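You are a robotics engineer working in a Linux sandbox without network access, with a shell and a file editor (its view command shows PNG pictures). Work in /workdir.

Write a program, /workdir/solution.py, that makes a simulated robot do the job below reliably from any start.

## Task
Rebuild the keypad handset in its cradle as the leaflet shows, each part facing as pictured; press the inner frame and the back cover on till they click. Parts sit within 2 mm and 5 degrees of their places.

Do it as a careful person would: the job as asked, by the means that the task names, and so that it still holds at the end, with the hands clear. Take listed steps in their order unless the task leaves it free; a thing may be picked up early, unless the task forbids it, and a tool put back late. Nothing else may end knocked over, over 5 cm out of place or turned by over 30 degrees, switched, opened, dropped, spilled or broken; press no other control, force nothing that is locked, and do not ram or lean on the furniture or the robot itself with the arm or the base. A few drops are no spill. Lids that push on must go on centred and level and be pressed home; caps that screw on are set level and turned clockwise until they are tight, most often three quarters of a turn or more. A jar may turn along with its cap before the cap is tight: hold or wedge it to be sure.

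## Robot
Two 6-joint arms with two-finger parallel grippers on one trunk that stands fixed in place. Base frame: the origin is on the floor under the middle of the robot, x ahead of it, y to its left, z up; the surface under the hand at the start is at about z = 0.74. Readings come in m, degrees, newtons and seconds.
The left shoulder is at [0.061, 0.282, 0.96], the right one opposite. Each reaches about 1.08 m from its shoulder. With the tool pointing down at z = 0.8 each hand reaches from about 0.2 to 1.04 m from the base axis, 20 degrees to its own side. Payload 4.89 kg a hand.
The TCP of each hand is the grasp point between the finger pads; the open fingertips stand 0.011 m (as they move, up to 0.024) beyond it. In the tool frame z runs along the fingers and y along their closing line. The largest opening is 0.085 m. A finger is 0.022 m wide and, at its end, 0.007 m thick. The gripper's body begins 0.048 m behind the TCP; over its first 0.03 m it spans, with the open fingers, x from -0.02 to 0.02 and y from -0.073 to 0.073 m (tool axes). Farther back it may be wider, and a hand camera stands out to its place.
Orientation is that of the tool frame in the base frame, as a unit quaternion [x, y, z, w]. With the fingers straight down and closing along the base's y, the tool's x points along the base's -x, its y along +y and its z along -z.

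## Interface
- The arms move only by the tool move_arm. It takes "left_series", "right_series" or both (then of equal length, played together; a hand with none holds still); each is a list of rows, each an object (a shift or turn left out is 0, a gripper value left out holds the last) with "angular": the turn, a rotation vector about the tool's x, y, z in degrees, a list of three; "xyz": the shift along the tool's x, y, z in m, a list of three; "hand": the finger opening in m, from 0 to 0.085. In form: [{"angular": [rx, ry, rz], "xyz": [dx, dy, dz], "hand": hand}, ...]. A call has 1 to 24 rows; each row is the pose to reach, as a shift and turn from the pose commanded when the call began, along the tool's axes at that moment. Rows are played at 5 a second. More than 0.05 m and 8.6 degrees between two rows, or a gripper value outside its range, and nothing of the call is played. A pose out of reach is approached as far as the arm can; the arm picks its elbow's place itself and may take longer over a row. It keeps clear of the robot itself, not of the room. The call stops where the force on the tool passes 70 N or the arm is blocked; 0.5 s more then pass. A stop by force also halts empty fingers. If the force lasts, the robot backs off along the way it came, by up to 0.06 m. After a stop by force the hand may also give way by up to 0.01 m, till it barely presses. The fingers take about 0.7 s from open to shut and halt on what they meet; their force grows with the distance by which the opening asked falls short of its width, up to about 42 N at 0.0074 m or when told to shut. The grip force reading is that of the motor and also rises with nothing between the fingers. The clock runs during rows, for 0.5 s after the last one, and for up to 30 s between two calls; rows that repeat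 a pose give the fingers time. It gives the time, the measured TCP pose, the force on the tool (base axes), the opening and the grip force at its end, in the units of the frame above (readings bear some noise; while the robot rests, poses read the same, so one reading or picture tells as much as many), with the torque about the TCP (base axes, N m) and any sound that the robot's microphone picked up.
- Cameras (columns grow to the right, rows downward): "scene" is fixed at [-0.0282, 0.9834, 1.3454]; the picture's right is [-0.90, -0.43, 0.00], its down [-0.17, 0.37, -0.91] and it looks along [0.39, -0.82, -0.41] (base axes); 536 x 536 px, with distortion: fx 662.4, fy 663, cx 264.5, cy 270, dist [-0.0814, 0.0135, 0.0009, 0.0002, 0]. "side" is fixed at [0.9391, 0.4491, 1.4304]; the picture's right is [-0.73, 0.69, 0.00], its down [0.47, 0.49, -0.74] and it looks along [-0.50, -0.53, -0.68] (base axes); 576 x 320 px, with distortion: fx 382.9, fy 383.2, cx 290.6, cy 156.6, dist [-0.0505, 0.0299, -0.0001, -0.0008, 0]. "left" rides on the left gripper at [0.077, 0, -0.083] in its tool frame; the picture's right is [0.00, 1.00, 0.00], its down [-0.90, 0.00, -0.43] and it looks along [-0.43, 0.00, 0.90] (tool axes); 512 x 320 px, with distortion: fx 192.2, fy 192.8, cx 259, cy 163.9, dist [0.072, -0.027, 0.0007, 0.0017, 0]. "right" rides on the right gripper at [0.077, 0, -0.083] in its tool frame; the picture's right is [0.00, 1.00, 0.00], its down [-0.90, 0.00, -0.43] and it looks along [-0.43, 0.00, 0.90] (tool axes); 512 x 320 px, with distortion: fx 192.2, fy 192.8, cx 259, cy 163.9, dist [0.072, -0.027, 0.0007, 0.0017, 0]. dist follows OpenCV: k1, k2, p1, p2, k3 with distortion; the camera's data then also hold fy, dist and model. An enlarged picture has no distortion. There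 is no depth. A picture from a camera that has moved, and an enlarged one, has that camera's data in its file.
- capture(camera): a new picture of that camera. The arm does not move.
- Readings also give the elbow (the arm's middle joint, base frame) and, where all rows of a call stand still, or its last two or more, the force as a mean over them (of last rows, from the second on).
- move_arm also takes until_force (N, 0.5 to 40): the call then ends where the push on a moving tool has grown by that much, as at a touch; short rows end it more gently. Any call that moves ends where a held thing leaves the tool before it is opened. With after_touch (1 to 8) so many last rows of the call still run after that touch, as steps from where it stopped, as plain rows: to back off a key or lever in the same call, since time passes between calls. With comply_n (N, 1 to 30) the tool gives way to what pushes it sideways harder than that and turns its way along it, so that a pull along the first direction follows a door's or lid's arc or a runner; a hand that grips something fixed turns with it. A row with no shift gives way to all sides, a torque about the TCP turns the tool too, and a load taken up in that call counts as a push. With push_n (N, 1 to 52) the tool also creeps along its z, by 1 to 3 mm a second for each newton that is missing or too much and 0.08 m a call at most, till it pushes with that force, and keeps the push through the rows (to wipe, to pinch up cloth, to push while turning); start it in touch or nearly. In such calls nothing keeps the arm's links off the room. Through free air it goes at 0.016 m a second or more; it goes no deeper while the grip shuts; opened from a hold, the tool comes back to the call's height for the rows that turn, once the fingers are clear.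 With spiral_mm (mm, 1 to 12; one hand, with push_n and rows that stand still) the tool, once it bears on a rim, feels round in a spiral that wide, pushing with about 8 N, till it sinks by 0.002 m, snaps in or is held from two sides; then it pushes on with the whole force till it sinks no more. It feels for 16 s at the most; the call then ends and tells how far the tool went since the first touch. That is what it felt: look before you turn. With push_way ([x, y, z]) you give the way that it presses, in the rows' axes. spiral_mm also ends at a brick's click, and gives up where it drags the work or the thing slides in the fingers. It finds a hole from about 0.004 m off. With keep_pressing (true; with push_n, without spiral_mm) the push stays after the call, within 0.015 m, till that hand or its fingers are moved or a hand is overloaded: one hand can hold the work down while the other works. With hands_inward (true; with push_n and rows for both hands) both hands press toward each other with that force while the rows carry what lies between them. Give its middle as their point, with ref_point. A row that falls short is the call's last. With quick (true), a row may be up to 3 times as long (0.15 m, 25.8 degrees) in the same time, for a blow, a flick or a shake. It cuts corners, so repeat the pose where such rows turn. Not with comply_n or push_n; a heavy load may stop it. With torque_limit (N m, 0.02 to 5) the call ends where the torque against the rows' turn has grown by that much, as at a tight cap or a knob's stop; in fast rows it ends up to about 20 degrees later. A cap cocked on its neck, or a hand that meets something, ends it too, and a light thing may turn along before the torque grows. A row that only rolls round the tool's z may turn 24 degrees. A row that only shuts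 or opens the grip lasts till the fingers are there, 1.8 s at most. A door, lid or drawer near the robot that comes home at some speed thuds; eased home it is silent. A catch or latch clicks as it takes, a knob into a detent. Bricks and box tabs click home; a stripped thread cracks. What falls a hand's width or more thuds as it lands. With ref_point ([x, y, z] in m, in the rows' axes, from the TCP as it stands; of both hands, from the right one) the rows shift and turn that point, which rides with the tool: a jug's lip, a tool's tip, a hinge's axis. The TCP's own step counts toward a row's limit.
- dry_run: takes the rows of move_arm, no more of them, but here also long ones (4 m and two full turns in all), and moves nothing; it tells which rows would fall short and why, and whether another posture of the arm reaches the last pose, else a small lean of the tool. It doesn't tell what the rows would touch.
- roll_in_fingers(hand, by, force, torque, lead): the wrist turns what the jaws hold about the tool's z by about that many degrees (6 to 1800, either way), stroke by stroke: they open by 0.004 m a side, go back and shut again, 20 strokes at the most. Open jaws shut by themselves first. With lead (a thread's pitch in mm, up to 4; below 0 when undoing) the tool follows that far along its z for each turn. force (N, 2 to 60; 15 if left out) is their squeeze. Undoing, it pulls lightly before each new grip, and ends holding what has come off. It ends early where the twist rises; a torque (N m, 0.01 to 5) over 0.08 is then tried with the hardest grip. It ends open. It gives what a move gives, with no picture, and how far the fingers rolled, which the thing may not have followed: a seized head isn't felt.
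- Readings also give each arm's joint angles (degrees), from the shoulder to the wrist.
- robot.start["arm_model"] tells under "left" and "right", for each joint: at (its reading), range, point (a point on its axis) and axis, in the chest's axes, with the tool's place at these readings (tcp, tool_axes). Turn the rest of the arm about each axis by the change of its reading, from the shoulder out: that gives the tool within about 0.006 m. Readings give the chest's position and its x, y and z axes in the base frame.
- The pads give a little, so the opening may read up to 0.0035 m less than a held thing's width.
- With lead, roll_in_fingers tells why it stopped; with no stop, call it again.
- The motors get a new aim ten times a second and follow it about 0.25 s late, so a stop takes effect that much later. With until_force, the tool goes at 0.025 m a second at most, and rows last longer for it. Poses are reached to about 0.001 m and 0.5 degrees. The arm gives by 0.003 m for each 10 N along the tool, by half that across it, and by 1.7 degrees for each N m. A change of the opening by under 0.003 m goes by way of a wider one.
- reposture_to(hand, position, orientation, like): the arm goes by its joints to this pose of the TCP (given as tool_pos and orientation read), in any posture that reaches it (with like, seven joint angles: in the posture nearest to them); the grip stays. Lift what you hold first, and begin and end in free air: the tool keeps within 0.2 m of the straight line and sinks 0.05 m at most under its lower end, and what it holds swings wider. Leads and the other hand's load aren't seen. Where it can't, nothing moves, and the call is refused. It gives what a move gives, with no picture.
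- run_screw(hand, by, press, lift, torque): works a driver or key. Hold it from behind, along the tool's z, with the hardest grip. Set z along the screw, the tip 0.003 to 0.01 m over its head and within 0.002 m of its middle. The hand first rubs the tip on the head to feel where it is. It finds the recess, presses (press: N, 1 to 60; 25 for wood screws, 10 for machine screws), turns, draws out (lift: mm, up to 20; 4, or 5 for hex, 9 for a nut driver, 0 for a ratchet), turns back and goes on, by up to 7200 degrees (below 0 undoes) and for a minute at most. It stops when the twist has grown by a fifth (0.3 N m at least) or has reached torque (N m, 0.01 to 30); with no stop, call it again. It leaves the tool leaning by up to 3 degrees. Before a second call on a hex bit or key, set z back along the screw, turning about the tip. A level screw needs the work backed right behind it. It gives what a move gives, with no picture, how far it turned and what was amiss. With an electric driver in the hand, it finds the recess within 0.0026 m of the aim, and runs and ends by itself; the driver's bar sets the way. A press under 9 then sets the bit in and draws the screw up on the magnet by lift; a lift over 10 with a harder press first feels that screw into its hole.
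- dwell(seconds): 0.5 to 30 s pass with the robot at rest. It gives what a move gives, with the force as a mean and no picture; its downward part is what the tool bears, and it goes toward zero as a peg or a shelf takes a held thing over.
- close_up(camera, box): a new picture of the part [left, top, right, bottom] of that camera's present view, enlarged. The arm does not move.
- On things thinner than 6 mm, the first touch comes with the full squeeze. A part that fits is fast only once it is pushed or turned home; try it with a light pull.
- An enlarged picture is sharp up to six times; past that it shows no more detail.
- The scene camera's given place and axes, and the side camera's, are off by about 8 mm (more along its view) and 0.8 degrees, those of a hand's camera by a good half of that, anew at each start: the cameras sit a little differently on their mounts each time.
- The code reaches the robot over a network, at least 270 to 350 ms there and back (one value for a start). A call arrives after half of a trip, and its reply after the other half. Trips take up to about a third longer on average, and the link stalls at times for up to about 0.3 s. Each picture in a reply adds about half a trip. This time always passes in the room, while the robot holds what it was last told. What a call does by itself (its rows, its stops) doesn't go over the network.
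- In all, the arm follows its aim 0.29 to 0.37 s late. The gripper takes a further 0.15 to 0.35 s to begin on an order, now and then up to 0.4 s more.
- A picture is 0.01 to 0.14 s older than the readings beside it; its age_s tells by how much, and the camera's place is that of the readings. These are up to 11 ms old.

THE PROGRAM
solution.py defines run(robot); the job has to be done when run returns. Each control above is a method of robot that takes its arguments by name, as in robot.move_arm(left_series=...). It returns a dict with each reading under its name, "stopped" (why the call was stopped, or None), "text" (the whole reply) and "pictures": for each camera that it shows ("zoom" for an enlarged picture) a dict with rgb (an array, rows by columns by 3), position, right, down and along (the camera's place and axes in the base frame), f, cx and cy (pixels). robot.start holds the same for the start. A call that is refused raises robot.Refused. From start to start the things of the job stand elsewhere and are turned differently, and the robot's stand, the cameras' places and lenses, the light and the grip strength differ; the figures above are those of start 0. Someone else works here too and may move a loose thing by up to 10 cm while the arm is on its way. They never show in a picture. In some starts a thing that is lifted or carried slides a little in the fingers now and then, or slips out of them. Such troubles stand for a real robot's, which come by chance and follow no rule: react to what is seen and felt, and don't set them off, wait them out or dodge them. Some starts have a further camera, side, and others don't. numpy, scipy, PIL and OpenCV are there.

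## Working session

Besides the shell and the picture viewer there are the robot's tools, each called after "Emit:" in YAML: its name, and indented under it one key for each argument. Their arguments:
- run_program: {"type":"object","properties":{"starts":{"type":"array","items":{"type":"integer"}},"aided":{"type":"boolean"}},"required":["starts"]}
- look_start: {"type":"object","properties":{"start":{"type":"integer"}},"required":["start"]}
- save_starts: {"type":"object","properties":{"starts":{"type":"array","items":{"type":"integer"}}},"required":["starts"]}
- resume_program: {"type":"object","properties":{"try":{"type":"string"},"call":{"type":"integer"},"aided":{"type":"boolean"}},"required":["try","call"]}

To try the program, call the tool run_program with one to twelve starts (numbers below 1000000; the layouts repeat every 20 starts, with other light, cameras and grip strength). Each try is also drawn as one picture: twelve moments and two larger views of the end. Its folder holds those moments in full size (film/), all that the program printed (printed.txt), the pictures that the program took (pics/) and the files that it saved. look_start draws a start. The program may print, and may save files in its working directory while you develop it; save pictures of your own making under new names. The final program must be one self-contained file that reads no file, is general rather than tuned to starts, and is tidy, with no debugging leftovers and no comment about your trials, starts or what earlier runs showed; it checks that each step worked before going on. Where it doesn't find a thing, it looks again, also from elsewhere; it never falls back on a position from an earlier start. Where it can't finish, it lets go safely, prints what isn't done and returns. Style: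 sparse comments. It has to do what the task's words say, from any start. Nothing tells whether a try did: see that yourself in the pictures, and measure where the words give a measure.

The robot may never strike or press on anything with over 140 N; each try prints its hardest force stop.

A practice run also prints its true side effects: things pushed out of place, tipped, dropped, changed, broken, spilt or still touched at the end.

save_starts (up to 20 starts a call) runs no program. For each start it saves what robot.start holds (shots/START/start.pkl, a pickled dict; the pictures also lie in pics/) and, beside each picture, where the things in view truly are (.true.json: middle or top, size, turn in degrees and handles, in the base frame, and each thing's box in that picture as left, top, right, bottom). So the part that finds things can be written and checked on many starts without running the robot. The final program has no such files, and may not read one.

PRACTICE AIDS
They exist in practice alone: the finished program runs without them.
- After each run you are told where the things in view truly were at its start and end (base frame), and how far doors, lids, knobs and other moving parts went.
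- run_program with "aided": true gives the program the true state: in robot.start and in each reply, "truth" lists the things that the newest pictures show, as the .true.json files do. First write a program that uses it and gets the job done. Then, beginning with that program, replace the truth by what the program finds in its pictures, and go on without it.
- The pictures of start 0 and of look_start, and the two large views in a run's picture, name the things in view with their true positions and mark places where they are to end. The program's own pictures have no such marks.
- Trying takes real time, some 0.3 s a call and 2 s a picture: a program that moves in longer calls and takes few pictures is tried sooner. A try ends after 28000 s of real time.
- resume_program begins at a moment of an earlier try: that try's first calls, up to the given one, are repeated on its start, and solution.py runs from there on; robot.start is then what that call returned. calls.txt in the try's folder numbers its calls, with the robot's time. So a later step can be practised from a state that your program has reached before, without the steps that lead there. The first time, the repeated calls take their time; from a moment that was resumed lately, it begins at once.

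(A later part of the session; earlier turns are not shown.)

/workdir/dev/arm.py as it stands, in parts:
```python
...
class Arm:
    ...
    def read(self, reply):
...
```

```bash
cd /workdir; cat dev/vision.py
```

```text
"""Rebuilds the keypad handset in its cradle. Lengths are in mm, angles in degrees."""
import cv2
import numpy as np
from scipy.ndimage import gaussian_filter1d
from scipy.optimize import least_squares, minimize
from scipy.spatial.transform import Rotation


# ---------------------------------------------------------------- geometry

class Pose:
    def __init__(self, p=(0, 0, 0), R=np.eye(3)):
        self.p, self.R = np.array(p, float), np.array(R, float)

    def __mul__(self, other):
        return Pose(self.R @ other.p + self.p, self.R @ other.R)

    def __call__(self, points):
        return np.asarray(points, float) @ self.R.T + self.p

    def inv(self):
        return Pose(-self.R.T @ self.p, self.R.T)

    def moved(self, x=0.0, y=0.0, z=0.0):
        return Pose(self.p + (x, y, z), self.R)

    @property
    def yaw(self):
        return np.degrees(np.arctan2(self.R[1, 0] - self.R[0, 1], self.R[0, 0] + self.R[1, 1]))

    @property
    def tilt(self):
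        return np.degrees(np.arccos(np.clip(self.R[2, 2], -1, 1)))

    @property
    def turn(self):
        return Rotation.from_matrix(self.R).as_rotvec(degrees=True)


def pose(x=0.0, y=0.0, z=0.0, rx=0.0, ry=0.0, rz=0.0):
    return Pose((x, y, z), Rotation.from_rotvec((rx, ry, rz), degrees=True).as_matrix())


def wrap(angle, period=360.0):
    return (angle + period / 2) % period - period / 2


def norm(v):
    return float(np.linalg.norm(v))


# ---------------------------------------------------------------- the parts
# A part's frame has x toward the handset's top, y to the left, and z up from its underside.

MAT, BLUE, DARK, GOLD = (95, 160, 115), (62, 98, 185), (58, 58, 58), (240, 195, 100)
WHITE, ORANGE, RED, GREY = (235, 232, 220), (235, 145, 60), (228, 85, 72), (130, 130, 130)


def box(x, y, lx, ly, corner=0.0):
    a, b = lx / 2, ly / 2
    ring = [(a, b - corner), (a - corner, b), (corner - a, b), (-a, b - corner)]
    return np.array(ring + [(-u, -v) for u, v in ring]) + (x, y)


def oval(x, y, rx, ry=None):
    t = np.linspace(0, 2 * np.pi, 48, endpoint=False)
    return np.stack([x + rx * np.cos(t), y + (ry or rx) * np.sin(t)], 1)


class Part:
    """Coloured patches (outline, height, colour, sharp); the first is the part's own outline."""

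    def __init__(self, name, size, patches, period=360, rim=None, ground=MAT):
        self.name, self.size, self.patches, self.period = name, np.array(size, float), patches, period
        self.face = patches[0][1]
        self.radius = norm(self.size[:2]) / 2
        self.rim, self.mark = rim, self
        self._sample_edges(ground)

    def paint(self, scale, yaw=0.0, margin=2.0, ground=MAT):
        turn = pose(rz=yaw).R[:2, :2]
        half = np.ceil((np.abs(self.patches[0][0] @ turn.T).max(0) + margin) * scale).astype(int)
        rows, cols = 2 * half + 1
        fine = 4
        image = np.full((rows * fine, cols * fine, 3), ground, np.uint8)
        mask = np.zeros(image.shape[:2], np.uint8)
        for outline, _, colour, _ in self.patches:
            corners = (outline @ turn.T * scale + half + 0.5) * fine - 0.5
            corners = [np.round(corners[:, ::-1] * 16).astype(np.int32)]
            cv2.fillPoly(image, corners, colour, shift=4)
            cv2.fillPoly(mask, corners, 255, shift=4)
        shrink = lambda a: cv2.resize(a, (cols, rows), interpolation=cv2.INTER_AREA).astype(np.float32)
        return shrink(image), shrink(mask) / 255, half

    def _sample_edges(self, ground):
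        image, _, half = self.paint(8, ground=ground)
        colour_at = lambda q: image[tuple(np.round(q * 8 + half).astype(int).T)]
        found = []
        for index, (outline, z, _, sharp) in enumerate(self.patches):
            if not sharp:
                continue
            closed = np.vstack([outline, outline[:1]])
            way = np.r_[0, np.cumsum(np.linalg.norm(np.diff(closed, axis=0), axis=1))]
            at = lambda s: np.stack([np.interp(s % way[-1], way, closed[:, k]) for k in (0, 1)], 1)
            s = np.arange(0.1, way[-1], np.clip(way[-1] / 50, 0.5, 2.0))
            q, before, after = at(s), at(s - 0.35), at(s + 0.35)
            tangent = (after - before) / np.linalg.norm(after - before, axis=1)[:, None]
            normal = tangent[:, ::-1] * (1, -1)
            step = colour_at(q - 0.35 * normal) - colour_at(q + 0.35 * normal)
            keep = (np.linalg.norm(before + after - 2 * q, axis=1) < 0.15) & (np.linalg.norm(step, axis=1) > 30)
            found.append(np.c_[q, np.full(len(q), z), normal, np.zeros(len(q)), step, np.full(len(q), index)][keep])
        found = np.vstack(found)
        self.points, self.normals, self.steps, self.owner = found[:, :3], found[:, 3:6], found[:, 6:9], found[:, 9]

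    def edges_from(self, eye):
        """Edge points as seen from eye, and which are clear: a wall shows its foot or its top, or mirrors."""
        points, clear = self.points.copy(), np.ones(len(self.points), bool)
        if self.rim:
            own = self.owner == 0
            facing = np.einsum('ij,ij->i', eye - points, self.normals)[own] / abs(eye[2])
            points[own, 2] = np.where(facing > 0, *self.rim)
            clear[own] = (facing < 0.02) | (facing > 0.3) | (self.face < 10)
        return points, clear


SHELL = Part('front shell', (116, 50, 9), [
    (box(0, 0, 116, 50, 3), 2.0, BLUE, False), (box(19.55, 0, 38.8, 32.9, 0.2), 2.0, DARK, True),
    (box(48.5, 0, 1.8, 10), 2.0, DARK, False)] + [
    (box(-10.1 - 7.9 * i, y, 6.8, 11, 0.3), 2.0, DARK, True) for i in range(5) for y in (-12, 0, 12)])
EARPIECE = Part('earpiece', (8, 15, 2.6), [
    (box(0, 0, 8, 15, 1.3), 2.6, DARK, False), (box(0, 0, 5.2, 7.6, 0.4), 2.6, (195, 195, 192), True)] + [
    (box(0, y, 3.3, 1.65), 2.6, GOLD, True) for y in (-5.8, 5.8)], period=180)
DISPLAY = Part('display', (44, 36, 2.8), [
    (box(0, 0, 44, 36, 0.5), 2.8, (208, 206, 200), True), (box(-15.5, 0, 11.9, 22), 2.8, ORANGE, True),
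    (box(-12.55, 0, 2.7, 17.1), 2.8, (230, 190, 100), False), (box(3, 0, 6.4, 18.2), 2.8, (250, 250, 248), True),
    (box(3.2, 0, 4.6, 15.6), 2.8, (150, 150, 148), False), (box(12.5, 0, 4, 20.5), 2.8, (155, 154, 150), False)],
    rim=(0.3, 2.4))
KEYPAD = Part('keypad', (42, 38, 2.8), [
    (box(0, 0, 42, 38, 1.5), 2.8, WHITE, False), (box(15.1, 13, 5.9, 8.4, 0.5), 2.8, (80, 175, 100), True),
    (box(15.1, -13, 5.9, 8.4, 0.5), 2.8, RED, True), (oval(15.2, 0, 5.1, 6.5), 2.8, GREY, False),
    (oval(15.2, 0, 4.4, 5.8), 2.8, WHITE, True)] + [
    (oval(5.2 - 7.27 * i, y, 1.15), 2.8, (115, 115, 115), True) for i in range(4) for y in (-12, 0, 12)])
PINS = [(49, 17), (49, -17), (-51, 15), (-51, -15)]
BOARD = Part('main board', (108.4, 44, 1.2), [
    (box(0.15, 0, 108.4, 44, 1.5), 1.2, (62, 135, 82), False), (box(7.7, 0, 19.7, 31.7, 0.3), 1.2, WHITE, True),
    (box(-14.6, 5.65, 18.6, 20.3, 0.3), 1.2, WHITE, True), (box(-12.4, -11.95, 9.9, 9.7), 1.2, DARK, True),
    (box(-50.35, 0, 7.4, 10.6), 1.2, WHITE, True)] + [
    (oval(x, y, 3.15), 1.2, GOLD, True) for x, y in PINS] + [
    (oval(x, y, 1.9), 1.2, (45, 85, 60), False) for x, y in PINS])
MOTOR = Part('vibration motor', (12, 12, 3.2), [
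    (oval(0, 0, 6), 3.2, (205, 205, 200), False), (oval(0, 0, 4.45), 3.2, RED, True)], period=0)
RING = [(oval(0, 0, 2.58), 6.7, (140, 135, 130), True), (oval(0, 0, 2.02), 6.7, (35, 35, 35), True)]
CAMERA = Part('camera', (10, 10, 6.7), [(box(0, 0, 9.8, 9.8, 0.5), 4.2, (45, 45, 45), True)] + RING,
              period=90, rim=(0.2, 3.9))
# Its black body does not show between the fingers or in its socket.
CAMERA.mark = Part('lens', (10, 10, 6.7), [(box(0, 0, 9.8, 9.8, 0.5), 4.2, (45, 45, 45), False)] + RING, period=0)
FRAME = Part('inner frame', (112, 46, 8), [
    (box(0, 0, 112, 46, 2.5), 1.0, GREY, False), (box(39.8, 0, 28.8, 16.2), 1.0, (55, 115, 75), False),
    (box(-4.35, 0, 25.2, 15.3), 1.0, (68, 68, 70), True), (box(14.2, 0, 4.8, 12), 1.0, (175, 175, 170), False)] + [
    (box(x, y, 2.6, 2.5), 1.0, GOLD, True) for x in (1.1, -6.8) for y in (-3.95, 0, 3.95)] + [
    (oval(x, y, 1.9), 1.0, (50, 95, 65), True) for x, y in PINS])
SPEAKER = Part('loudspeaker', (14, 20, 3.6), [
    (box(0, 0, 14, 20, 1.5), 3.6, DARK, False), (oval(0, 0, 5.36, 7.65), 3.6, (220, 178, 85), True),
    (oval(0, 0, 2.8, 4.0), 3.6, (110, 110, 110), True)], period=180)
SIM = Part('SIM card', (25, 15, 0.8), [
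    (np.array([(12.5, -4.5), (12.5, 7.5), (-12.5, 7.5), (-12.5, -7.5), (9.5, -7.5)]), 0.8, (250, 155, 65), True),
    (box(9.6, 2.05, 3.4, 8.9, 0.2), 0.8, (250, 248, 245), True), (box(1.2, 0.1, 5, 7.6), 0.8, (252, 215, 180), False)],
    ground=GREY)
BATTERY = Part('battery', (53, 34, 5), [
    (box(0, 0, 53, 34, 0.8), 5.0, DARK, False), (box(-2.3, 0, 47.4, 32.6, 0.4), 5.0, (220, 182, 50), True)] + [
    (box(24.05, y, 2.5, 2.5, 0.2), 5.0, GOLD, True) for y in (12.2, 8.65, 5.1)] + [
    (box(17, -10.4, 5.6, 2.2), 5.0, DARK, True)])
COVER = Part('back cover', (116, 50, 14), [
    (box(0, 0, 116, 50, 3.5), 14.0, BLUE, True), (oval(47.6, 0, 4.62), 14.1, (190, 190, 190), True),
    (oval(47.6, 0, 3.58), 14.1, (30, 40, 45), True), (box(5, 0, 3.6, 22), 14.0, (130, 150, 205), False),
    (box(-43.4, 0, 8.2, 17), 14.0, (58, 84, 150), False)], rim=(0.0, 13.2), ground=GREY)


# ---------------------------------------------------------------- seeing

class View:
    """A picture, the pose of the camera that took it, and its lens."""

    def __init__(self, picture, eye):
        self.rgb, self.eye = picture['rgb'].astype(np.float32), eye
        self.f = np.array([picture['f'], picture.get('fy', picture['f'])])
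        self.centre = np.array([picture['cx'], picture['cy']])
        self.dist = picture.get('dist')

    def project(self, points, eye=None):
        q = (eye or self.eye).inv()(points)
        uv = q[..., :2] / np.maximum(q[..., 2:], 1.0)
        if self.dist is not None:
            k1, k2, p1, p2, k3 = self.dist
            x, y = uv[..., 0], uv[..., 1]
            r2 = np.minimum(x * x + y * y, 3.0)
            k = 1 + r2 * (k1 + r2 * (k2 + r2 * k3))
            uv = np.stack([x * k + 2 * p1 * x * y + p2 * (r2 + 2 * x * x),
                           y * k + 2 * p2 * x * y + p1 * (r2 + 2 * y * y)], -1)
        return uv * self.f + self.centre

    def sample(self, points):
        uv = self.project(points).astype(np.float32)
        rows, cols = self.rgb.shape[:2]
        inside = (uv[..., 0] > 0) & (uv[..., 0] < cols - 1) & (uv[..., 1] > 0) & (uv[..., 1] < rows - 1)
        return cv2.remap(self.rgb, uv[..., 0], uv[..., 1], cv2.INTER_LINEAR, borderMode=cv2.BORDER_REPLICATE), inside

    def plan(self, plane, half, scale):
        """The picture laid onto a plane; rows run along its x and columns along its y."""
        u, v = (np.arange(-round(h * scale), round(h * scale) + 1) / scale for h in half)
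        u, v = np.meshgrid(u, v, indexing='ij')
        return self.sample(plane(np.stack([u, v, 0 * u], -1)))


def find_edges(part, place, view, reach):
    """For each edge point in view, the nearest strong step of the right colours across it."""
    points, seen = part.edges_from(place.inv()(view.eye.p))
    tangents = np.cross((0, 0, 1), part.normals)
    pixel = norm(view.eye.p - place.p) / view.f[0]
    gap = max(0.05, pixel / 3)
    blur = max(0.1, 0.8 * pixel)
    across = np.arange(-round((reach + 2 * blur) / gap), round((reach + 2 * blur) / gap) + 1) * gap
    profile = 0.0
    for along in (-0.2, 0.0, 0.2):
        line = (points + along * tangents)[:, None] + across[:, None] * part.normals[:, None]
        colours, inside = view.sample(place(line))
        profile, seen = profile + colours / 3, seen & inside[:, len(across) // 2]
    signal = np.einsum('ijk,ik->ij', profile, part.steps) / (part.steps ** 2).sum(1)[:, None]
    slope = -gaussian_filter1d(signal, blur / gap, axis=1, order=1, mode='nearest') * 3.5 * blur / gap
    peaks = (slope[:, 1:-1] >= slope[:, :-2]) & (slope[:, 1:-1] > slope[:, 2:]) & (np.abs(across[1:-1]) <= reach)
    merit = np.where(peaks, np.minimum(slope[:, 1:-1], 0.9) * (1 - 0.4 * (across[1:-1] / reach) ** 2), 0)
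    best, rows = merit.argmax(1) + 1, np.arange(len(points))
    a, b, c = slope[rows, best - 1], slope[rows, best], slope[rows, best + 1]
    offset = across[best] + gap * np.clip((a - c) / np.minimum(2 * (a - 2 * b + c), -1e-9), -1, 1)
    hit = seen & (merit.max(1) > 0.18)
    at = points + offset[:, None] * part.normals
    uv = view.project(place(at))
    run = view.project(place(at + 0.1 * tangents)) - uv
    normal = run[:, ::-1] * (1, -1) / np.linalg.norm(run, axis=1)[:, None] * pixel
    return points[hit], uv[hit], normal[hit], seen, hit, offset


def misfit(view, edges, place, eye=None):
    points, uv, normal = edges[:3]
    return np.einsum('ij,ij->i', view.project(place(points), eye) - uv, normal)


LEVEL = (30, 30, 0.001, 0.001, 0.001, 30)
FLAT = (30, 30, 10, 0.001, 0.001, 30)
FREE = (30, 30, 10, 10, 10, 30)


def fit(part, guess, views, freedom=LEVEL, reach=2.0):
    """Refines a pose on the part's edges in one or two views. Gives it with the share of edges that agree."""
    freedom = np.array([*freedom, 1.0])
    if not part.period:
        freedom[3:6] = np.minimum(freedom[3:6], (2, 2, 0.001))
    # The rays of two views may pass each other by up to 1 mm.
    aside = np.cross(views[0].eye.p - guess.p, views[-1].eye.p - guess.p)
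    aside /= max(norm(aside), 1e-6)
    places = lambda y: [(guess * pose(*y[:6])).moved(*(aside * np.tanh(y[6]) * k)) for k in (-0.5, 0.5)]
    x = np.zeros(7)
    for span in (reach, reach / 2, 0.6, 0.4):
        edges = [find_edges(part, place, view, span) for view, place in zip(views, places(x))]
        if sum(len(e[0]) for e in edges) < 8:
            return guess, 0.0

        def errors(y):
            off = np.concatenate([misfit(*each) for each in zip(views, edges, places(y))]) / (span / 4)
            return np.r_[off / (1 + off ** 2) ** 0.35, 2 * y / freedom]

        x = least_squares(errors, x, x_scale=np.minimum(freedom, 1), max_nfev=20).x
    agree = [(np.abs(misfit(v, e, place)) < 0.25).sum() / max(e[3].sum(), 0.3 * len(part.points))
             for v, e, place in zip(views, edges, places(x))]
    return guess * pose(*x[:6]), float(min(agree))


def match(part, view, plane, half, yaws=None, count=1, scale=None):
    """The best places of the part's face in a plane, as (likeness, pose), by template search."""
    scale = scale or float(np.clip(24 / part.radius, 0.6, 2.5))
    if yaws is None:
        yaws = np.arange(0, part.period or 1, np.clip(200 / part.radius, 4, 15))
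    sharp = max(1, round(view.f[0] / norm(view.eye.p - plane.p) / scale))
    rows, cols = (2 * round((h + part.radius + 3) * scale) + 1 for h in half)
    image, _ = view.plan(plane, ((rows * sharp - 1) / 2 / sharp / scale, (cols * sharp - 1) / 2 / sharp / scale),
                         scale * sharp)
    image = cv2.resize(image, (cols, rows), interpolation=cv2.INTER_AREA)
    image = tones(image)
    best, angle = np.full((rows, cols), -1.0), np.zeros((rows, cols))
    for yaw in yaws:
        template, mask, (r, c) = part.paint(scale, yaw)
        template = tones(cv2.GaussianBlur(template, (0, 0), 0.6))
        weight = np.maximum(mask, 0.35 * cv2.dilate(mask, np.ones((3, 3)), iterations=max(1, round(1.5 * scale))))
        score = np.full((rows, cols), -1.0)
        score[r:rows - r, c:cols - c] = likeness(image, template, weight)
        angle[score > best] = yaw
        best = np.maximum(best, score)
    found = []
    for _ in range(count):
        r, c = np.unravel_index(best.argmax(), best.shape)
        where = plane * pose((r - rows // 2) / scale, (c - cols // 2) / scale, -part.face, rz=angle[r, c])
        found.append((float(best[r, c]), where))
        cv2.circle(best, (int(c), int(r)), round(part.size[:2].min() * scale * 0.7), -1.0, -1)
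    return found


def search(part, guess, view, spread, freedom, swing=12):
    """The best fit to one view near guess, as (pose, share of edges that agree)."""
    yaws = np.linspace(-swing, swing, 2 * round(swing / 3) + 1) if part.period else [0]
    place = match(part, view, guess * pose(z=part.face), (spread, spread), yaws)[0][1]
    return fit(part, place, [view], freedom)


def crossing(part, place, views, spread):
    """Moves a pose that fits the first view along its ray, to where the second view shows the part."""
    face = (0, 0, part.face)
    other = match(part, views[1], place * pose(*face), (spread, spread), [0])[0][1]
    rays = np.stack([place(face) - views[0].eye.p, views[1].eye.p - other(face)], 1)
    along = np.linalg.lstsq(rays, views[1].eye.p - views[0].eye.p, rcond=None)[0][0]
    return place.moved(*(rays[:, 0] * np.clip(along - 1, -0.25, 0.25)))


LIES = [[pose()], [pose(z=z) for z in (-7, 7, 15)] + [
    pose(z=3, rx=lean * x, ry=lean * y) for lean in (12, 30) for x, y in ((1, 0), (-1, 0), (0, 1), (0, -1))]]


def find(part, guesses, views, spread, swing=12):
    """The part's pose from two views, at whatever height and lean it lies near the guesses; else None."""
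    def rate(guess):
        place, score = fit(part, guess, views, FREE)
        return place, score, match(part, views[0], place * pose(z=part.face), (1, 1), [0])[0][0]

    found = [rate(guess) for guess in guesses]
    for lies in LIES:
        for guess in (guess * lie for guess in guesses for lie in lies):
            seen = search(part, guess, views[0], spread, FREE if part.radius > 25 else LEVEL, swing)[0]
            found.append(rate(crossing(part, seen, views, spread)))
        place, score, alike = max(found, key=lambda f: f[1] + f[2] / 2)
        note('find', part.name, len(found), place, score, alike)
        if score > 0.7 and alike > 0.1:
            break
    return place if score > 0.5 and score + alike / 2 > 0.6 else None


def tones(rgb):
    """Log brightness and two colour differences, which light and shade change little."""
    r, g, b = np.moveaxis(np.log(rgb + 25), -1, 0)
    return np.stack([(r + g + b) / 4, r - g, b - g], -1).astype(np.float32)


def likeness(image, template, weight):
    """1 for a perfect match. A change of brightness or colour cast over the whole patch costs little."""
    total = weight.sum()
    slide = lambda a, b: cv2.matchTemplate(np.ascontiguousarray(a), np.ascontiguousarray(b), cv2.TM_CCORR) / total
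    mean = (template * weight[..., None]).sum((0, 1)) / total
    centred = template - mean
    spread = ((centred ** 2).sum(-1) * weight).sum() / total
    means = np.stack([slide(image[..., k], weight) for k in range(3)], -1)
    variance = slide((image ** 2).sum(-1), weight) - (means ** 2).sum(-1)
    error = variance + spread - 2 * slide(image, centred * weight[..., None])
    error += ((means - mean) ** 2 * (0.25, 0.6, 0.6)).sum(-1)
    return 1 - error / (variance + spread + 0.01)
```

```bash
cd /workdir; ls runs | tail -30; ls runs/020_start9 | head -20; grep -nE "DROP|RESULT|NUDGE|FEEL|----|track|down" runs/020_start9/log.txt | tail -50 | cut -c1-200; cat dev/mont.py dev/ov.py
```

```text
017_start6
017_start7
017_start8
017_start9
018_start0
018_start11
018_start12
018_start13
018_start15
018_start16
018_start17
018_start18
018_start3
018_start4
018_start8
018_start9
019_start2
019_start3
020_start11
020_start12
020_start13
020_start14
020_start15
020_start16
020_start17
020_start2
020_start6
020_start7
020_start8
020_start9
calls.txt
film
film.png
log.txt
pics
printed.txt
solution.py
trace.txt
v000.png
v001.png
v002.png
v003.png
v004.png
v005.png
v006.png
v007.png
v008.png
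v009.png
v010.png
v011.png
180:[492 v131 833s] RESULT loudspeaker <[-2.66  1.17  0.68] [0.09 7.23 2.53]>
181:[497 v131 843s] NUDGE loudspeaker 1.60 [ 0.7 -0.1  3.2]
183:[501 v132 854s] track <[-0.14  0.15  0.  ] [-0.   -0.    0.06]> 0.78 [513.1    0.29 761.93]
185:[505 v134 859s] RESULT loudspeaker <[-2.85  1.06  1.23] [0.17 7.8  2.48]>
186:[510 v134 869s] NUDGE loudspeaker 1.80 [-0.2  0.5  1.4]
188:[514 v135 880s] track <[ 0.11 -0.31  0.  ] [ 0.  -0.  -0.2]> 0.78 [513.21  -0.01 761.93]
189:[516 v136 882s] track <[-0.37 -0.04  0.  ] [-0.   -0.   -0.03]> 0.89 [512.83  -0.05 761.93]
190:[518 v137 886s] ---- loudspeaker ((0.35 [ 535.51 -169.31  755.03] 0) (0.33 [ 519.23 -169.82  755.03] 0) (0.21 [ 436.33 -317.31  755.03] 90))
195:[528 v142 904s] ---- loudspeaker ((0.63 [468.88   3.4  755.03] 0) (0.38 [ 535.51 -166.48  755.03] 0) (0.31 [ 519.74 -166.98  755.03] 15))
202:[542 v147 923s] RESULT loudspeaker <[-2.59  1.33  0.95] [0.2  7.31 1.6 ]>
203:[547 v147 934s] NUDGE loudspeaker 1.70 [ 0.6 -0.1  2.3]
205:[551 v148 945s] track <[0.08 0.56 0.  ] [-0.   -0.    0.29]> 0.81 [512.92   0.51 761.93]
207:[555 v150 950s] RESULT loudspeaker <[-3.    0.97  1.68] [0.38 7.89 1.64]>
208:[560 v150 961s] NUDGE loudspeaker 1.50 [ 0.1 -0.9  2.4]
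210:[564 v151 971s] track <[ 0.36 -0.29  0.  ] [-0.   -0.   -0.17]> 0.82 [513.28   0.22 761.93]
212:[568 v153 976s] RESULT loudspeaker <[-2.3   1.22  0.63] [0.11 6.81 1.74]>
213:[574 v153 988s] NUDGE loudspeaker 1.30 [-1.1  0.3  1.8]
215:[578 v154 999s] track <[-0.51  0.23  0.  ] [-0.  -0.   0.2]> 0.75 [512.77   0.46 761.93]
217:[582 v156 1004s] RESULT loudspeaker <[-2.89  1.14  1.92] [0.55 8.15 2.16]>
218:[588 v156 1017s] NUDGE loudspeaker 1.50 [ 0.4 -0.9  3.3]
220:[592 v157 1027s] track <[ 0.05 -0.23  0.  ] [-0.   -0.   -0.01]> 0.76 [512.83   0.23 761.93]
221:[594 v158 1029s] track <[ 0.07 -0.12  0.  ] [ 0.   -0.    0.01]> 0.83 [512.9    0.11 761.93]
222:[596 v159 1033s] ---- loudspeaker ((0.34 [ 534.92 -169.23  755.03] 0) (0.32 [ 518.65 -169.74  755.03] 0) (0.20 [ 436.25 -316.22  755.03] 90))
227:[607 v164 1052s] ---- loudspeaker ((0.61 [470.33   1.44 755.03] 0) (0.38 [ 534.92 -166.4   755.03] 0) (0.31 [ 519.15 -166.91  755.03] 15))
233:[619 v169 1069s] RESULT loudspeaker <[-2.48  1.5   1.54] [0.24 7.56 1.34]>
234:[624 v169 1080s] NUDGE loudspeaker 1.60 [0.  0.4 2.5]
236:[628 v170 1091s] track <[0.66 0.2  0.  ] [ 0.   -0.   -0.19]> 0.82 [513.55   0.31 761.93]
238:[632 v172 1095s] RESULT loudspeaker <[-2.42  1.21  1.09] [0.19 7.23 0.96]>
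239:[637 v172 1106s] NUDGE loudspeaker 1.60 [0.4 0.2 3. ]
241:[641 v173 1117s] track <[-0.53 -0.08  0.  ] [-0.   -0.    0.04]> 0.79 [513.03   0.23 761.93]
243:[645 v175 1122s] RESULT loudspeaker <[-2.53  1.37  1.93] [0.41 7.94 1.14]>
244:[650 v175 1133s] NUDGE loudspeaker 1.60 [-0.1  0.9  2.5]
246:[654 v176 1143s] track <[-0.25  0.17  0.  ] [ 0.   -0.    0.09]> 0.82 [512.78   0.4  761.93]
248:[658 v178 1148s] RESULT loudspeaker <[-2.57  1.09  1.73] [0.43 7.72 1.12]>
249:[664 v178 1161s] NUDGE loudspeaker 1.70 [0.5 0.  2.3]
251:[668 v179 1171s] track <[0.37 0.08 0.  ] [-0.   -0.    0.02]> 0.77 [513.15   0.48 761.93]
252:[670 v180 1173s] track <[-0.04 -0.01  0.  ] [-0.   -0.   -0.01]> 0.86 [513.11   0.47 761.93]
253:[672 v181 1177s] ---- loudspeaker ((0.43 [472.28  11.91 755.03] 90) (0.34 [ 534.84 -168.64  755.03] 0) (0.34 [514.5    8.35 755.03] 90))
261:[686 v186 1199s] RESULT loudspeaker <[-2.48 -1.41  1.5 ] [0.31 7.53 2.07]>
262:[691 v186 1210s] NUDGE loudspeaker 1.40 [0.2 0.4 3. ]
264:[695 v187 1221s] track <[ 0.04 -1.22  0.  ] [-0.   -0.    0.72]> 0.81 [513.15  -0.76 761.93]
266:[699 v189 1226s] RESULT loudspeaker <[-2.36  1.27  1.44] [0.33 7.46 1.12]>
267:[704 v189 1236s] NUDGE loudspeaker 1.50 [ 0.3 -0.7  2.2]
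269:[708 v190 1247s] track <[0.17 0.1  0.  ] [-0.  -0.  -0.1]> 0.80 [513.32  -0.66 761.93]
271:[712 v192 1252s] RESULT loudspeaker <[-2.42  0.95  1.47] [0.34 7.31 1.01]>
272:[717 v192 1263s] NUDGE loudspeaker 1.30 [-0.5 -0.8  1.9]
274:[721 v193 1274s] track <[-0.41  0.    0.  ] [-0.  -0.   0.1]> 0.74 [512.91  -0.66 761.93]
276:[725 v195 1278s] RESULT loudspeaker <[-2.18  1.06  1.23] [0.22 7.19 0.91]>
277:[730 v195 1289s] NUDGE loudspeaker 1.40 [-0.1 -0.2  3.2]
279:[734 v196 1300s] track <[-0.11 -0.13  0.  ] [-0.   -0.   -0.02]> 0.84 [512.8   -0.78 761.93]
import sys
from PIL import Image, ImageDraw
def mont(files, out, cols=3, scale=1.0, rot=False, label=True):
    ims=[Image.open(f).convert('RGB') for f in files]
    if rot: ims=[i.rotate(180) for i in ims]
    w=int(max(i.width for i in ims)*scale); h=int(max(i.height for i in ims)*scale)
    W=Image.new('RGB',(cols*w,((len(ims)+cols-1)//cols)*h))
    for k,i in enumerate(ims):
        i=i.resize((int(i.width*scale),int(i.height*scale)),Image.BICUBIC)
        if label: ImageDraw.Draw(i).text((2,2),files[k].split('/')[-1][:-4],fill=(255,255,0))
        W.paste(i,((k%cols)*w,(k//cols)*h))
    W.save(out)
if __name__=='__main__':
    mont(sys.argv[5:],sys.argv[1],int(sys.argv[2]),float(sys.argv[3]),bool(int(sys.argv[4])))
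import sys, pickle, numpy as np, cv2
exec(''.join(open(f'/workdir/dev/{n}.py').read() for n in ('vision','arm','job')))
def note(*a): print(*[f'{b:.2f}' if isinstance(b,float) else f'<{b.p} {b.turn}>' if isinstance(b,Pose) else b for b in a])
np.set_printoptions(precision=2, suppress=True, linewidth=200)
def load(run, i):
    d = pickle.load(open(f'{run}/views.pkl', 'rb'))[i]
    rgb = cv2.imread(f'{run}/v{i:03d}.png')[::-1, ::-1, ::-1]
    v = View(dict(rgb=rgb, f=d['f'][0], fy=d['f'][1], cx=d['centre'][0], cy=d['centre'][1], dist=d['dist']), Pose(*d['eye']))
    v.hand = Pose(*d['hand'])
    return v
def overlay(part, place, v, k=3, span=0.6):
    img = cv2.resize(v.rgb.astype(np.uint8), None, fx=k, fy=k, interpolation=cv2.INTER_CUBIC)
    e = find_edges(part, place, v, span)
    pts = v.project(place(part.edges_from(place.inv()(v.eye.p))[0]))
    ok = np.zeros(len(pts), bool); ok[e[4]] = np.abs(misfit(v, e, place)) < 0.25
    for p, good, hit in zip(pts, ok, e[4]):
        cv2.circle(img, tuple(int(round((c + 0.5) * k - 0.5)) for c in p), 1, (0, 255, 0) if good else (255, 255, 0) if hit else (255, 0, 0), -1)
    return img[::-1, ::-1, ::-1]
def sheet(imgs, cols, out='/tmp/m.png'):
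    while len(imgs) % cols: imgs.append(np.zeros_like(imgs[0]))
    cv2.imwrite(out, np.vstack([np.hstack(imgs[i:i + cols]) for i in range(0, len(imgs), cols)]))
```

```bash
cd /workdir; grep -nE "DROP|RESULT loud" runs/020_start9/log.txt | head -12 | cut -c1-200; python3 dev/mont.py /tmp/m.png 2 1.6 0 runs/020_start9/v132.png runs/020_start9/v130.png runs/020_start9/v131.png runs/020_start9/v104.png
```

```text
23:[64 v19 116s] DROP <[-0.24 -0.14  5.28] [0.19 0.57 0.32]> [560.92  -0.17 769.21] [-0.1 -0.5 -0.5] None
35:[102 v28 176s] DROP <[0.36 0.02 3.64] [ 0.11 -0.22 -0.04]> [532.79   0.04 767.57] [-0.6  0.7  0.1] None
47:[140 v37 232s] DROP <[ 0.19 -0.27  4.19] [-0.11  0.41 -0.16]> [487.02  -0.34 768.12] [ 0.1 -0.5  0.4] None
71:[208 v56 333s] DROP <[-0.19 -0.17  3.82] [-0.23  0.04 -0.01]> [546.03  -0.41 772.25] [ 0.7  0.3 -0.4] None
83:[242 v65 384s] DROP <[-0.01 -0.03  3.64] [0.23 0.11 0.31]> [560.79  -0.48 772.07] [ 0.3 -0.1  1.3] None
110:[316 v84 502s] DROP <[ 0.13  0.17 10.21] [-0.23  0.03  0.02]> [470.83   0.33 779.64] [-0.3 -0.6 -0.7] None
113:[323 v86 512s] RESULT loudspeaker <[-1.44  3.5   1.34] [2.55 4.55 8.15]>
118:[337 v89 539s] RESULT loudspeaker <[-1.49  3.09  1.33] [2.55 4.75 7.89]>
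123:[350 v92 565s] RESULT loudspeaker <[-1.76  2.37  1.62] [2.41 5.84 6.46]>
128:[363 v95 591s] RESULT loudspeaker <[-1.94  2.44  1.52] [2.04 6.21 4.22]>
144:[398 v108 652s] RESULT loudspeaker <[-2.28  2.53  0.82] [1.56 6.56 3.32]>
149:[411 v111 678s] RESULT loudspeaker <[-2.19  2.23  1.35] [1.78 6.71 3.14]>
```

View /tmp/m.png

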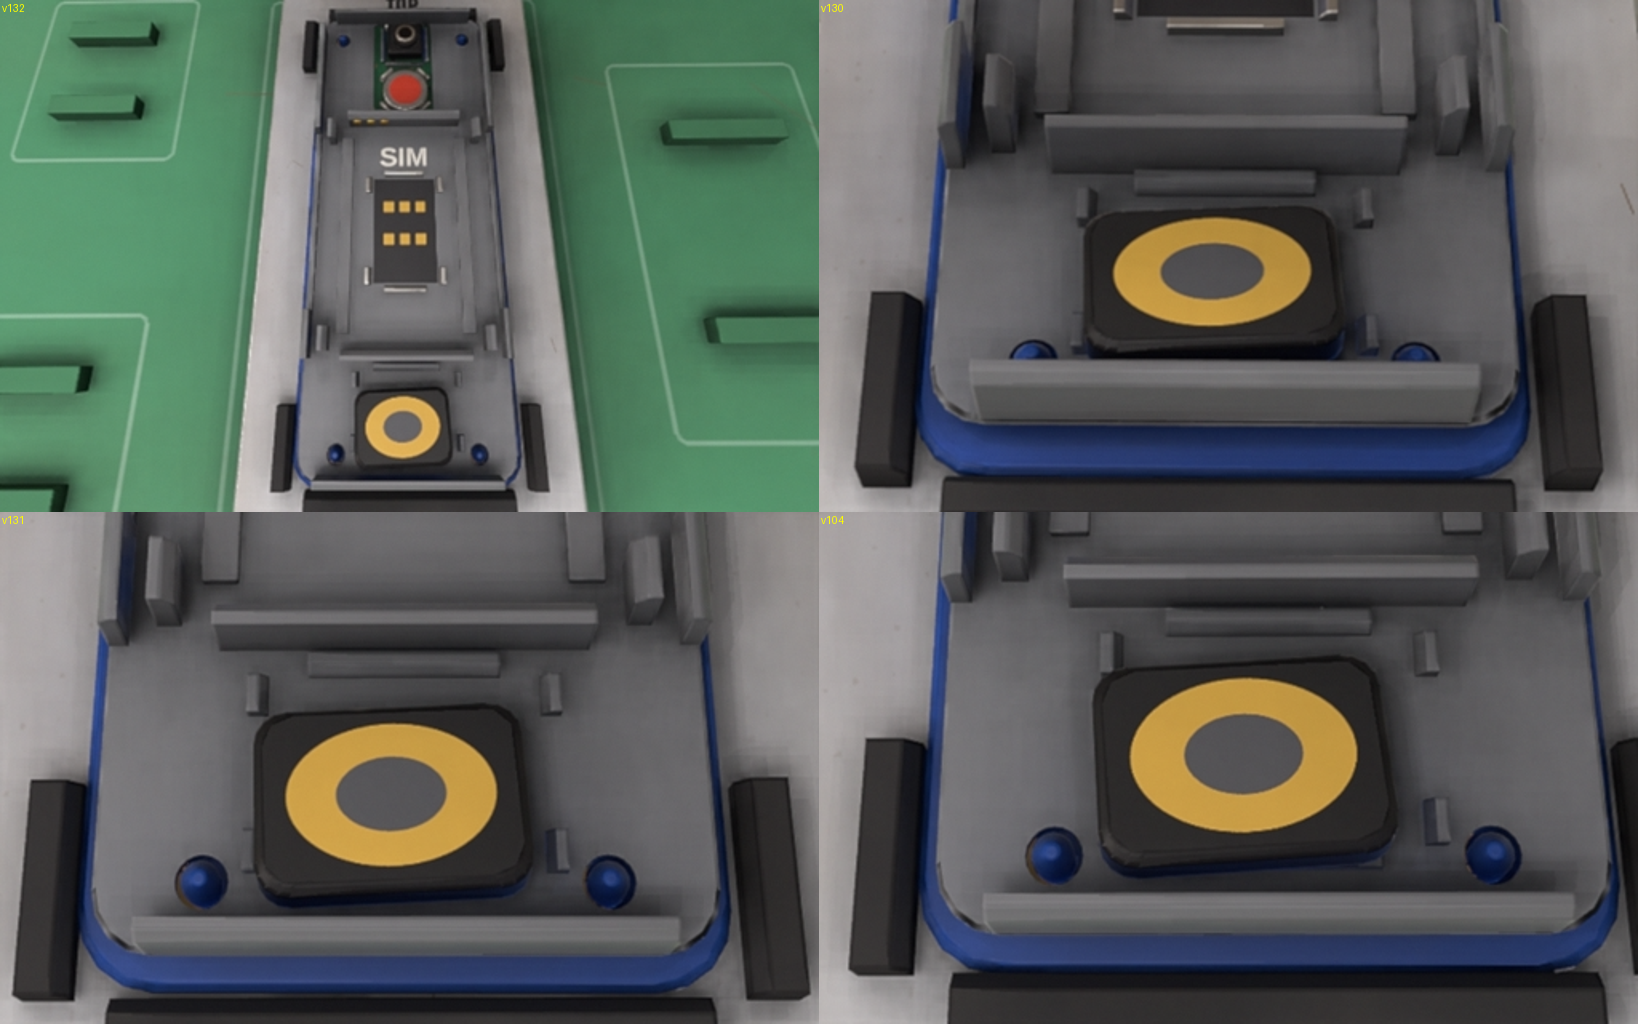

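```bash
cd /workdir; cat dev/e4.py | head -60; ls shots | head -30; python3 - <<'E'
import json,glob
f=sorted(glob.glob('shots/*/pics/*right.true.json'))[0]
print(f); print(open(f).read()[:1500])
E
grep -n "TRUE" runs/020_start9/trace.txt | head -20
```

```text
def run(robot):
    job = Job(robot)
    job.prepare()
    step = [s for s in STEPS if s.part.name == 'keypad'][0]
    place, first = job.locate(step)
    arm = job.arm
    def timed(o, rows=1):
        t = _N[1]
        arm.play([np.zeros(6)] * rows, o)
        note('grip', o, rows, _N[1] - t, arm.opening, arm.squeeze)
    for o in (40, 41.2, 42.4, 46.4, 50.4, 49.2, 48, 44, 40, 40):
        timed(o)
    for extra in (1.2, 3.5, 0.8, 2.0, 3.5):
        load = job.pick(step, place, first)
        timed(35)
        timed(38 + extra)
        timed(38 + extra)
        timed(46)
        arm.go(arm.at.moved(z=20))
    rng = np.random.default_rng(0)
    base = job.shell.moved(z=40)
    for k in range(14):
        goal = base.moved(*rng.uniform(-20, 20, 2))
        arm.travel(goal.moved(z=6), 0)
        n = _N[0]
        arm.settle(goal, 0.3, 0.6, 10)
        note('settled', _N[0] - n, goal.inv() * arm.at)
0
1
10
11
12
13
14
15
16
17
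18
19
2
3
4
5
6
7
8
9
shots/0/pics/000_right.true.json
{"time_s": 0.0, "things": [{"name": "white keypad", "centre": [0.463, 0.145, 0.756], "size": [0.038, 0.042, 0.003], "yaw": -90.0, "tilt": 0, "foot_top_z": [0.755, 0.758], "box": [474, 83, 507, 108]}, {"name": "silver display", "centre": [0.563, 0.145, 0.756], "size": [0.036, 0.044, 0.003], "yaw": -90.0, "tilt": 0, "foot_top_z": [0.755, 0.758], "box": [451, 138, 480, 160]}, {"name": "small black earpiece", "centre": [0.588, 0.215, 0.756], "size": [0.015, 0.008, 0.003], "yaw": -90.0, "tilt": 0, "foot_top_z": [0.755, 0.758], "box": [491, 159, 500, 163]}, {"name": "green main board", "centre": [0.513, 0.295, 0.756], "size": [0.044, 0.109, 0.003], "yaw": -90.0, "tilt": 0, "foot_top_z": [0.755, 0.758], "box": [528, 144, 533, 151]}, {"name": "square phone camera", "centre": [0.513, 0.215, 0.758], "size": [0.01, 0.01, 0.007], "yaw": -90.0, "tilt": 0, "foot_top_z": [0.755, 0.762], "box": [510, 121, 520, 127]}, {"name": "round vibration motor", "centre": [0.438, 0.215, 0.757], "size": [0.012, 0.012, 0.003], "yaw": -90.0, "tilt": 0, "foot_top_z": [0.755, 0.758]}, {"name": "gold loudspeaker", "centre": [0.593, -0.12, 0.757], "size": [0.02, 0.014, 0.004], "yaw": -90.0, "tilt": 0, "foot_top_z": [0.755, 0.759], "box": [320, 160, 330, 166]}, {"name": "orange sim card", "centre": [0.528, -0.12, 0.755], "size": [0.015, 0.025, 0.001], "yaw": -90.0, "tilt": 0, "foot_top_z": [0.755, 0.756], "box": [325, 127, 334, 139]}, {"name": "yellow battery", "centre": [0.443, -0.12, 0.758], "size": [0.034, 0
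4:      TRUE white keypad [463.  95. 756.] (-90.0, 0)
5:      TRUE silver display [563.  95. 756.] (-90.0, 0)
6:      TRUE small black earpiece [588. 165. 756.] (-90.0, 0)
7:      TRUE green main board [513. 245. 756.] (-90.0, 0)
8:      TRUE square phone camera [513. 165. 758.] (-90.0, 0)
9:      TRUE round vibration motor [438. 165. 757.] (-90.0, 0)
10:      TRUE gold loudspeaker [ 593. -170.  757.] (-90.0, 0)
11:      TRUE orange sim card [ 528. -170.  755.] (-90.0, 0)
12:      TRUE yellow battery [ 443. -170.  758.] (-90.0, 0)
13:      TRUE grey inner frame [513. -95. 759.] (-90.0, 0)
14:      TRUE blue back cover [ 479. -284.  755.] (-14.0, 0)
15:      TRUE blue front shell [513.   0. 767.] (-90.0, 0)
16:      TRUE aluminium cradle [513.   0. 757.] (-90.0, 0)
17:      TRUE green work board [513.   0. 747.] (-90.0, 0)
18:      TRUE keypad phone leaflet [809.   4. 873.] (-87.0, 0)
71:      TRUE small black earpiece [588. 165. 757.] (-90.0, 0)
76:      TRUE small black earpiece [561.   1. 777.] (-90.0, 1)
88:      TRUE small black earpiece [561.   0. 765.] (-90.0, 0)
111:      TRUE silver display [563.  95. 757.] (-90.0, 0)
116:      TRUE silver display [533.   0. 774.] (-90.0, 1)
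```

```bash
cd /workdir; for s in 2 6 7 8 9 11 12 13 14 15 16 17; do echo "== $s"; grep -E "DROP|RESULT (loud|SIM)|load <|gripped" runs/020_start$s/log.txt | awk '/DROP/{d=$0} /gripped/{g=$0} /RESULT/{ if (d!="") {print g; print d; print $0; d=""} }' | grep -B2 -E "RESULT (loud|SIM)" | cut -c1-150 | grep -v "^--" | head -6; done
```

```text
== 2
[304 v82 517s] gripped 20.20 11.40 <[ 0.33 -0.66 -0.29] [-0.46 -0.23 -0.25]>
[311 v84 528s] DROP <[-0.2  -0.17  9.33] [ 0.11 -0.01  0.13]> [370.15 -50.32 778.76] [0.1 0.  0.3] None
[318 v86 538s] RESULT loudspeaker <[-0.32  0.41  1.22] [ 0.33  0.13 -0.1 ]>
[339 v91 577s] gripped 14.80 11.20 <[ 0.18  0.32 -0.28] [ 0.11 -0.34 -0.15]>
[352 v93 596s] DROP <[0.19 0.08 6.68] [0.34 0.45 0.08]> [409.05 -50.04 776.11] [0.6 0.1 0.5] None
[359 v95 607s] RESULT SIM card <[ 0.12 -0.06  0.15] [ 1.13 -0.   -0.11]>
== 6
[312 v82 481s] gripped 19.90 10.10 <[-0.31  0.36 -0.05] [ 0.11  0.11 -0.26]>
[321 v84 493s] DROP <[ 0.27 -0.02  9.42] [-0.23 -0.06  0.09]> [570.25  49.21 778.9 ] [0.4 0.  0.1] None
[328 v86 503s] RESULT loudspeaker <[0.13 0.25 0.47] [ 0.42 -0.12 -0.  ]>
[348 v91 537s] gripped 14.70 8.50 <[ 0.   -0.79 -0.23] [-0.34  0.12 -0.11]>
[354 v93 545s] DROP <[-0.05  0.38  7.19] [ 0.46 -0.04 -0.1 ]> [608.74  50.11 776.67] [0.2 0.  0.5] None
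[361 v95 555s] RESULT SIM card <[-0.16 -0.07  0.27] [-0.16 -0.39 -1.2 ]>
== 7
[304 v82 513s] gripped 19.90 8.50 <[ 0.44  0.17 -0.2 ] [-0.   -0.   -0.04]>
[314 v84 528s] DROP <[-0.25 -0.31  9.83] [-0.11 -0.06  0.21]> [369.81  50.41 779.36] [ 0.6 -1.1  0. ] None
[321 v86 538s] RESULT loudspeaker <[2.79 2.44 1.41] [ 1.09 -7.69 -1.87]>
== 8
[312 v82 491s] gripped 20.40 7.60 <[0.4  0.1  0.31] [ 0.12 -0.34  0.01]>
[319 v84 500s] DROP <[ 0.13 -0.02  9.73] [-0.23  0.35 -0.11]> [470.83  50.07 779.26] [ 0.1 -0.5  0. ] None
[326 v86 510s] RESULT loudspeaker <[ 0.56 -0.04  0.2 ] [ 0.15 -0.48 -1.58]>
[344 v91 543s] gripped 14.70 8.50 <[ 0.09  0.05 -0.38] [-0.11  0.23  0.33]>
[351 v93 552s] DROP <[-0.05 -0.08  6.2 ] [0.   0.09 0.09]> [509.32  50.25 775.73] [1.5 0.3 0.1] None
[358 v95 561s] RESULT SIM card <[-0.22 -0.01  0.29] [1.42 0.21 0.82]>
== 9
[307 v82 490s] gripped 20.30 7.00 <[-0.05 -0.23  0.2 ] [ 0.   -0.23 -0.19]>
[316 v84 502s] DROP <[ 0.13  0.17 10.21] [-0.23  0.03  0.02]> [470.83   0.33 779.64] [-0.3 -0.6 -0.7] None
[323 v86 512s] RESULT loudspeaker <[-1.44  3.5   1.34] [2.55 4.55 8.15]>
== 11
[307 v82 514s] gripped 20.10 10.40 <[ 0.25 -0.2   0.  ] [ 0.   -0.34  0.13]>
[316 v84 527s] DROP <[-0.26 -0.06  9.81] [0.11 0.14 0.05]> [370.19   0.35 779.05] [ 0.4 -0.5  0.3] None
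[323 v86 538s] RESULT loudspeaker <[-0.14  4.81  1.74] [ 5.68 -0.46 -0.84]>
[383 v100 657s] gripped 14.80 9.80 <[-0.3  -0.01  0.32] [0.23 0.11 0.18]>
[392 v102 670s] DROP <[0.02 0.37 7.02] [ 0.11  0.04 -0.27]> [408.52   0.08 776.25] [-0.9  0.7  0.8] None
[399 v104 681s] RESULT SIM card <[-0.53  0.12  1.34] [0.53 0.58 0.06]>
== 12
[319 v85 514s] gripped 20.00 8.60 <[-0.65 -0.13  0.35] [0.46 0.11 0.08]>
[326 v87 523s] DROP <[-0.18  0.08 10.21] [ 0.57 -0.14 -0.04]> [369.59  49.76 779.6 ] [-0.3 -0.1  0. ] None
[333 v89 534s] RESULT loudspeaker <[-0.32  0.5   2.54] [ 0.22  0.61 14.86]>
[366 v97 595s] gripped 15.10 9.00 <[ 0.04  0.29 -0.33] [-0.23 -0.11 -0.27]>
[379 v99 612s] DROP <[ 0.1  -0.3   6.51] [-0.23 -0.1   0.09]> [408.8   49.84 775.89] [-0.3  1.  -0.2] None
[386 v101 622s] RESULT SIM card <[ 0.14 -0.12  0.02] [-0.11 -1.32 -0.42]>
== 13
[384 v100 637s] gripped 20.10 11.00 <[ 0.2   0.08 -0.15] [-0.   -0.34  0.01]>
[394 v102 650s] DROP <[-0.02  0.11  9.33] [0.23 0.16 0.22]> [369.58  49.5  778.72] [-0.7  0.1  0.1] None
[401 v104 661s] RESULT loudspeaker <[0.17 0.11 0.76] [-0.13  0.41 -2.41]>
== 14
[311 v82 489s] gripped 19.80 10.40 <[ 0.24  0.47 -0.24] [ 0.57  0.11 -0.07]>
[321 v84 502s] DROP <[-0.18  0.03  9.65] [-0.46 -0.36  0.07]> [370.09  49.66 779.13] [ 0.5  0.  -0.5] None
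[328 v86 512s] RESULT loudspeaker <[-0.54  0.61  1.94] [-0.28  0.54 -1.13]>
[348 v91 548s] gripped 15.10 11.60 <[ 0.22 -0.03  0.67] [-0.46 -0.11  0.09]>
[359 v93 562s] DROP <[-0.    0.38  7.78] [0.11 0.01 0.12]> [408.38  49.89 777.26] [0.3 0.9 0.9] None
[366 v95 572s] RESULT SIM card <[ 0.84  0.52 -0.03] [ 0.47 -0.98  0.3 ]>
== 15
[302 v82 474s] gripped 20.00 5.50 <[-0.12 -0.09  0.25] [ 0.11 -0.   -0.22]>
[315 v84 492s] DROP <[ 0.13 -0.48 10.49] [-0.23 -0.18  0.11]> [369.56  49.75 779.97] [ 0.  -0.4  0.8] None
[322 v86 503s] RESULT loudspeaker <[0.31 0.28 0.54] [-0.14 -0.01  0.07]>
[341 v91 536s] gripped 15.00 5.90 <[-0.27 -0.55  0.07] [ 0.   -0.   -0.08]>
[353 v93 552s] DROP <[ 0.26 -0.13  7.46] [-0.34  0.    0.15]> [408.5   49.96 776.94] [ 0.2 -0.5  0.3] None
[360 v95 561s] RESULT SIM card <[6.44 0.09 0.43] [-0.19 -4.31 -0.03]>
== 16
[310 v82 526s] gripped 20.00 10.70 <[-0.3  -0.42 -0.35] [-0.    0.11 -0.24]>
[317 v84 536s] DROP <[ 0.09 -0.17  9.72] [-0.23  0.15  0.22]> [370.64  49.35 779.2 ] [ 0.3  0.4 -0.5] None
[324 v86 546s] RESULT loudspeaker <[0.28 0.09 0.16] [ 0.21 -0.1  -0.99]>
[344 v91 584s] gripped 15.20 9.40 <[-0.14  0.18 -0.43] [-0.11 -0.11 -0.36]>
[351 v93 594s] DROP <[0.09 0.37 6.42] [ 0.11 -0.41 -0.06]> [409.47  49.93 775.91] [-1.2  0.2  0.7] None
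[358 v95 605s] RESULT SIM card <[-0.92  0.37  1.08] [0.67 0.45 1.3 ]>
== 17
[313 v82 509s] gripped 20.10 7.30 <[-0.03 -0.16 -0.25] [-0.11 -0.23 -0.02]>
[324 v84 524s] DROP <[-0.39  0.05  9.6 ] [-0.    0.14 -0.35]> [419.87  50.46 779.08] [0.  0.6 0.9] None
[331 v86 534s] RESULT loudspeaker <[0.21 0.12 0.92] [-0.16 -0.3   0.29]>
[350 v91 569s] gripped 14.60 6.70 <[-0.16 -0.23  0.07] [0.11 0.23 0.13]>
[357 v93 579s] DROP <[-0.06 -0.17  6.76] [0.23 0.17 0.37]> [458.91  50.15 776.24] [0.4 0.4 0.2] None
[364 v95 589s] RESULT SIM card <[0.42 1.83 0.66] [ 5.52 -0.95  0.12]>
```

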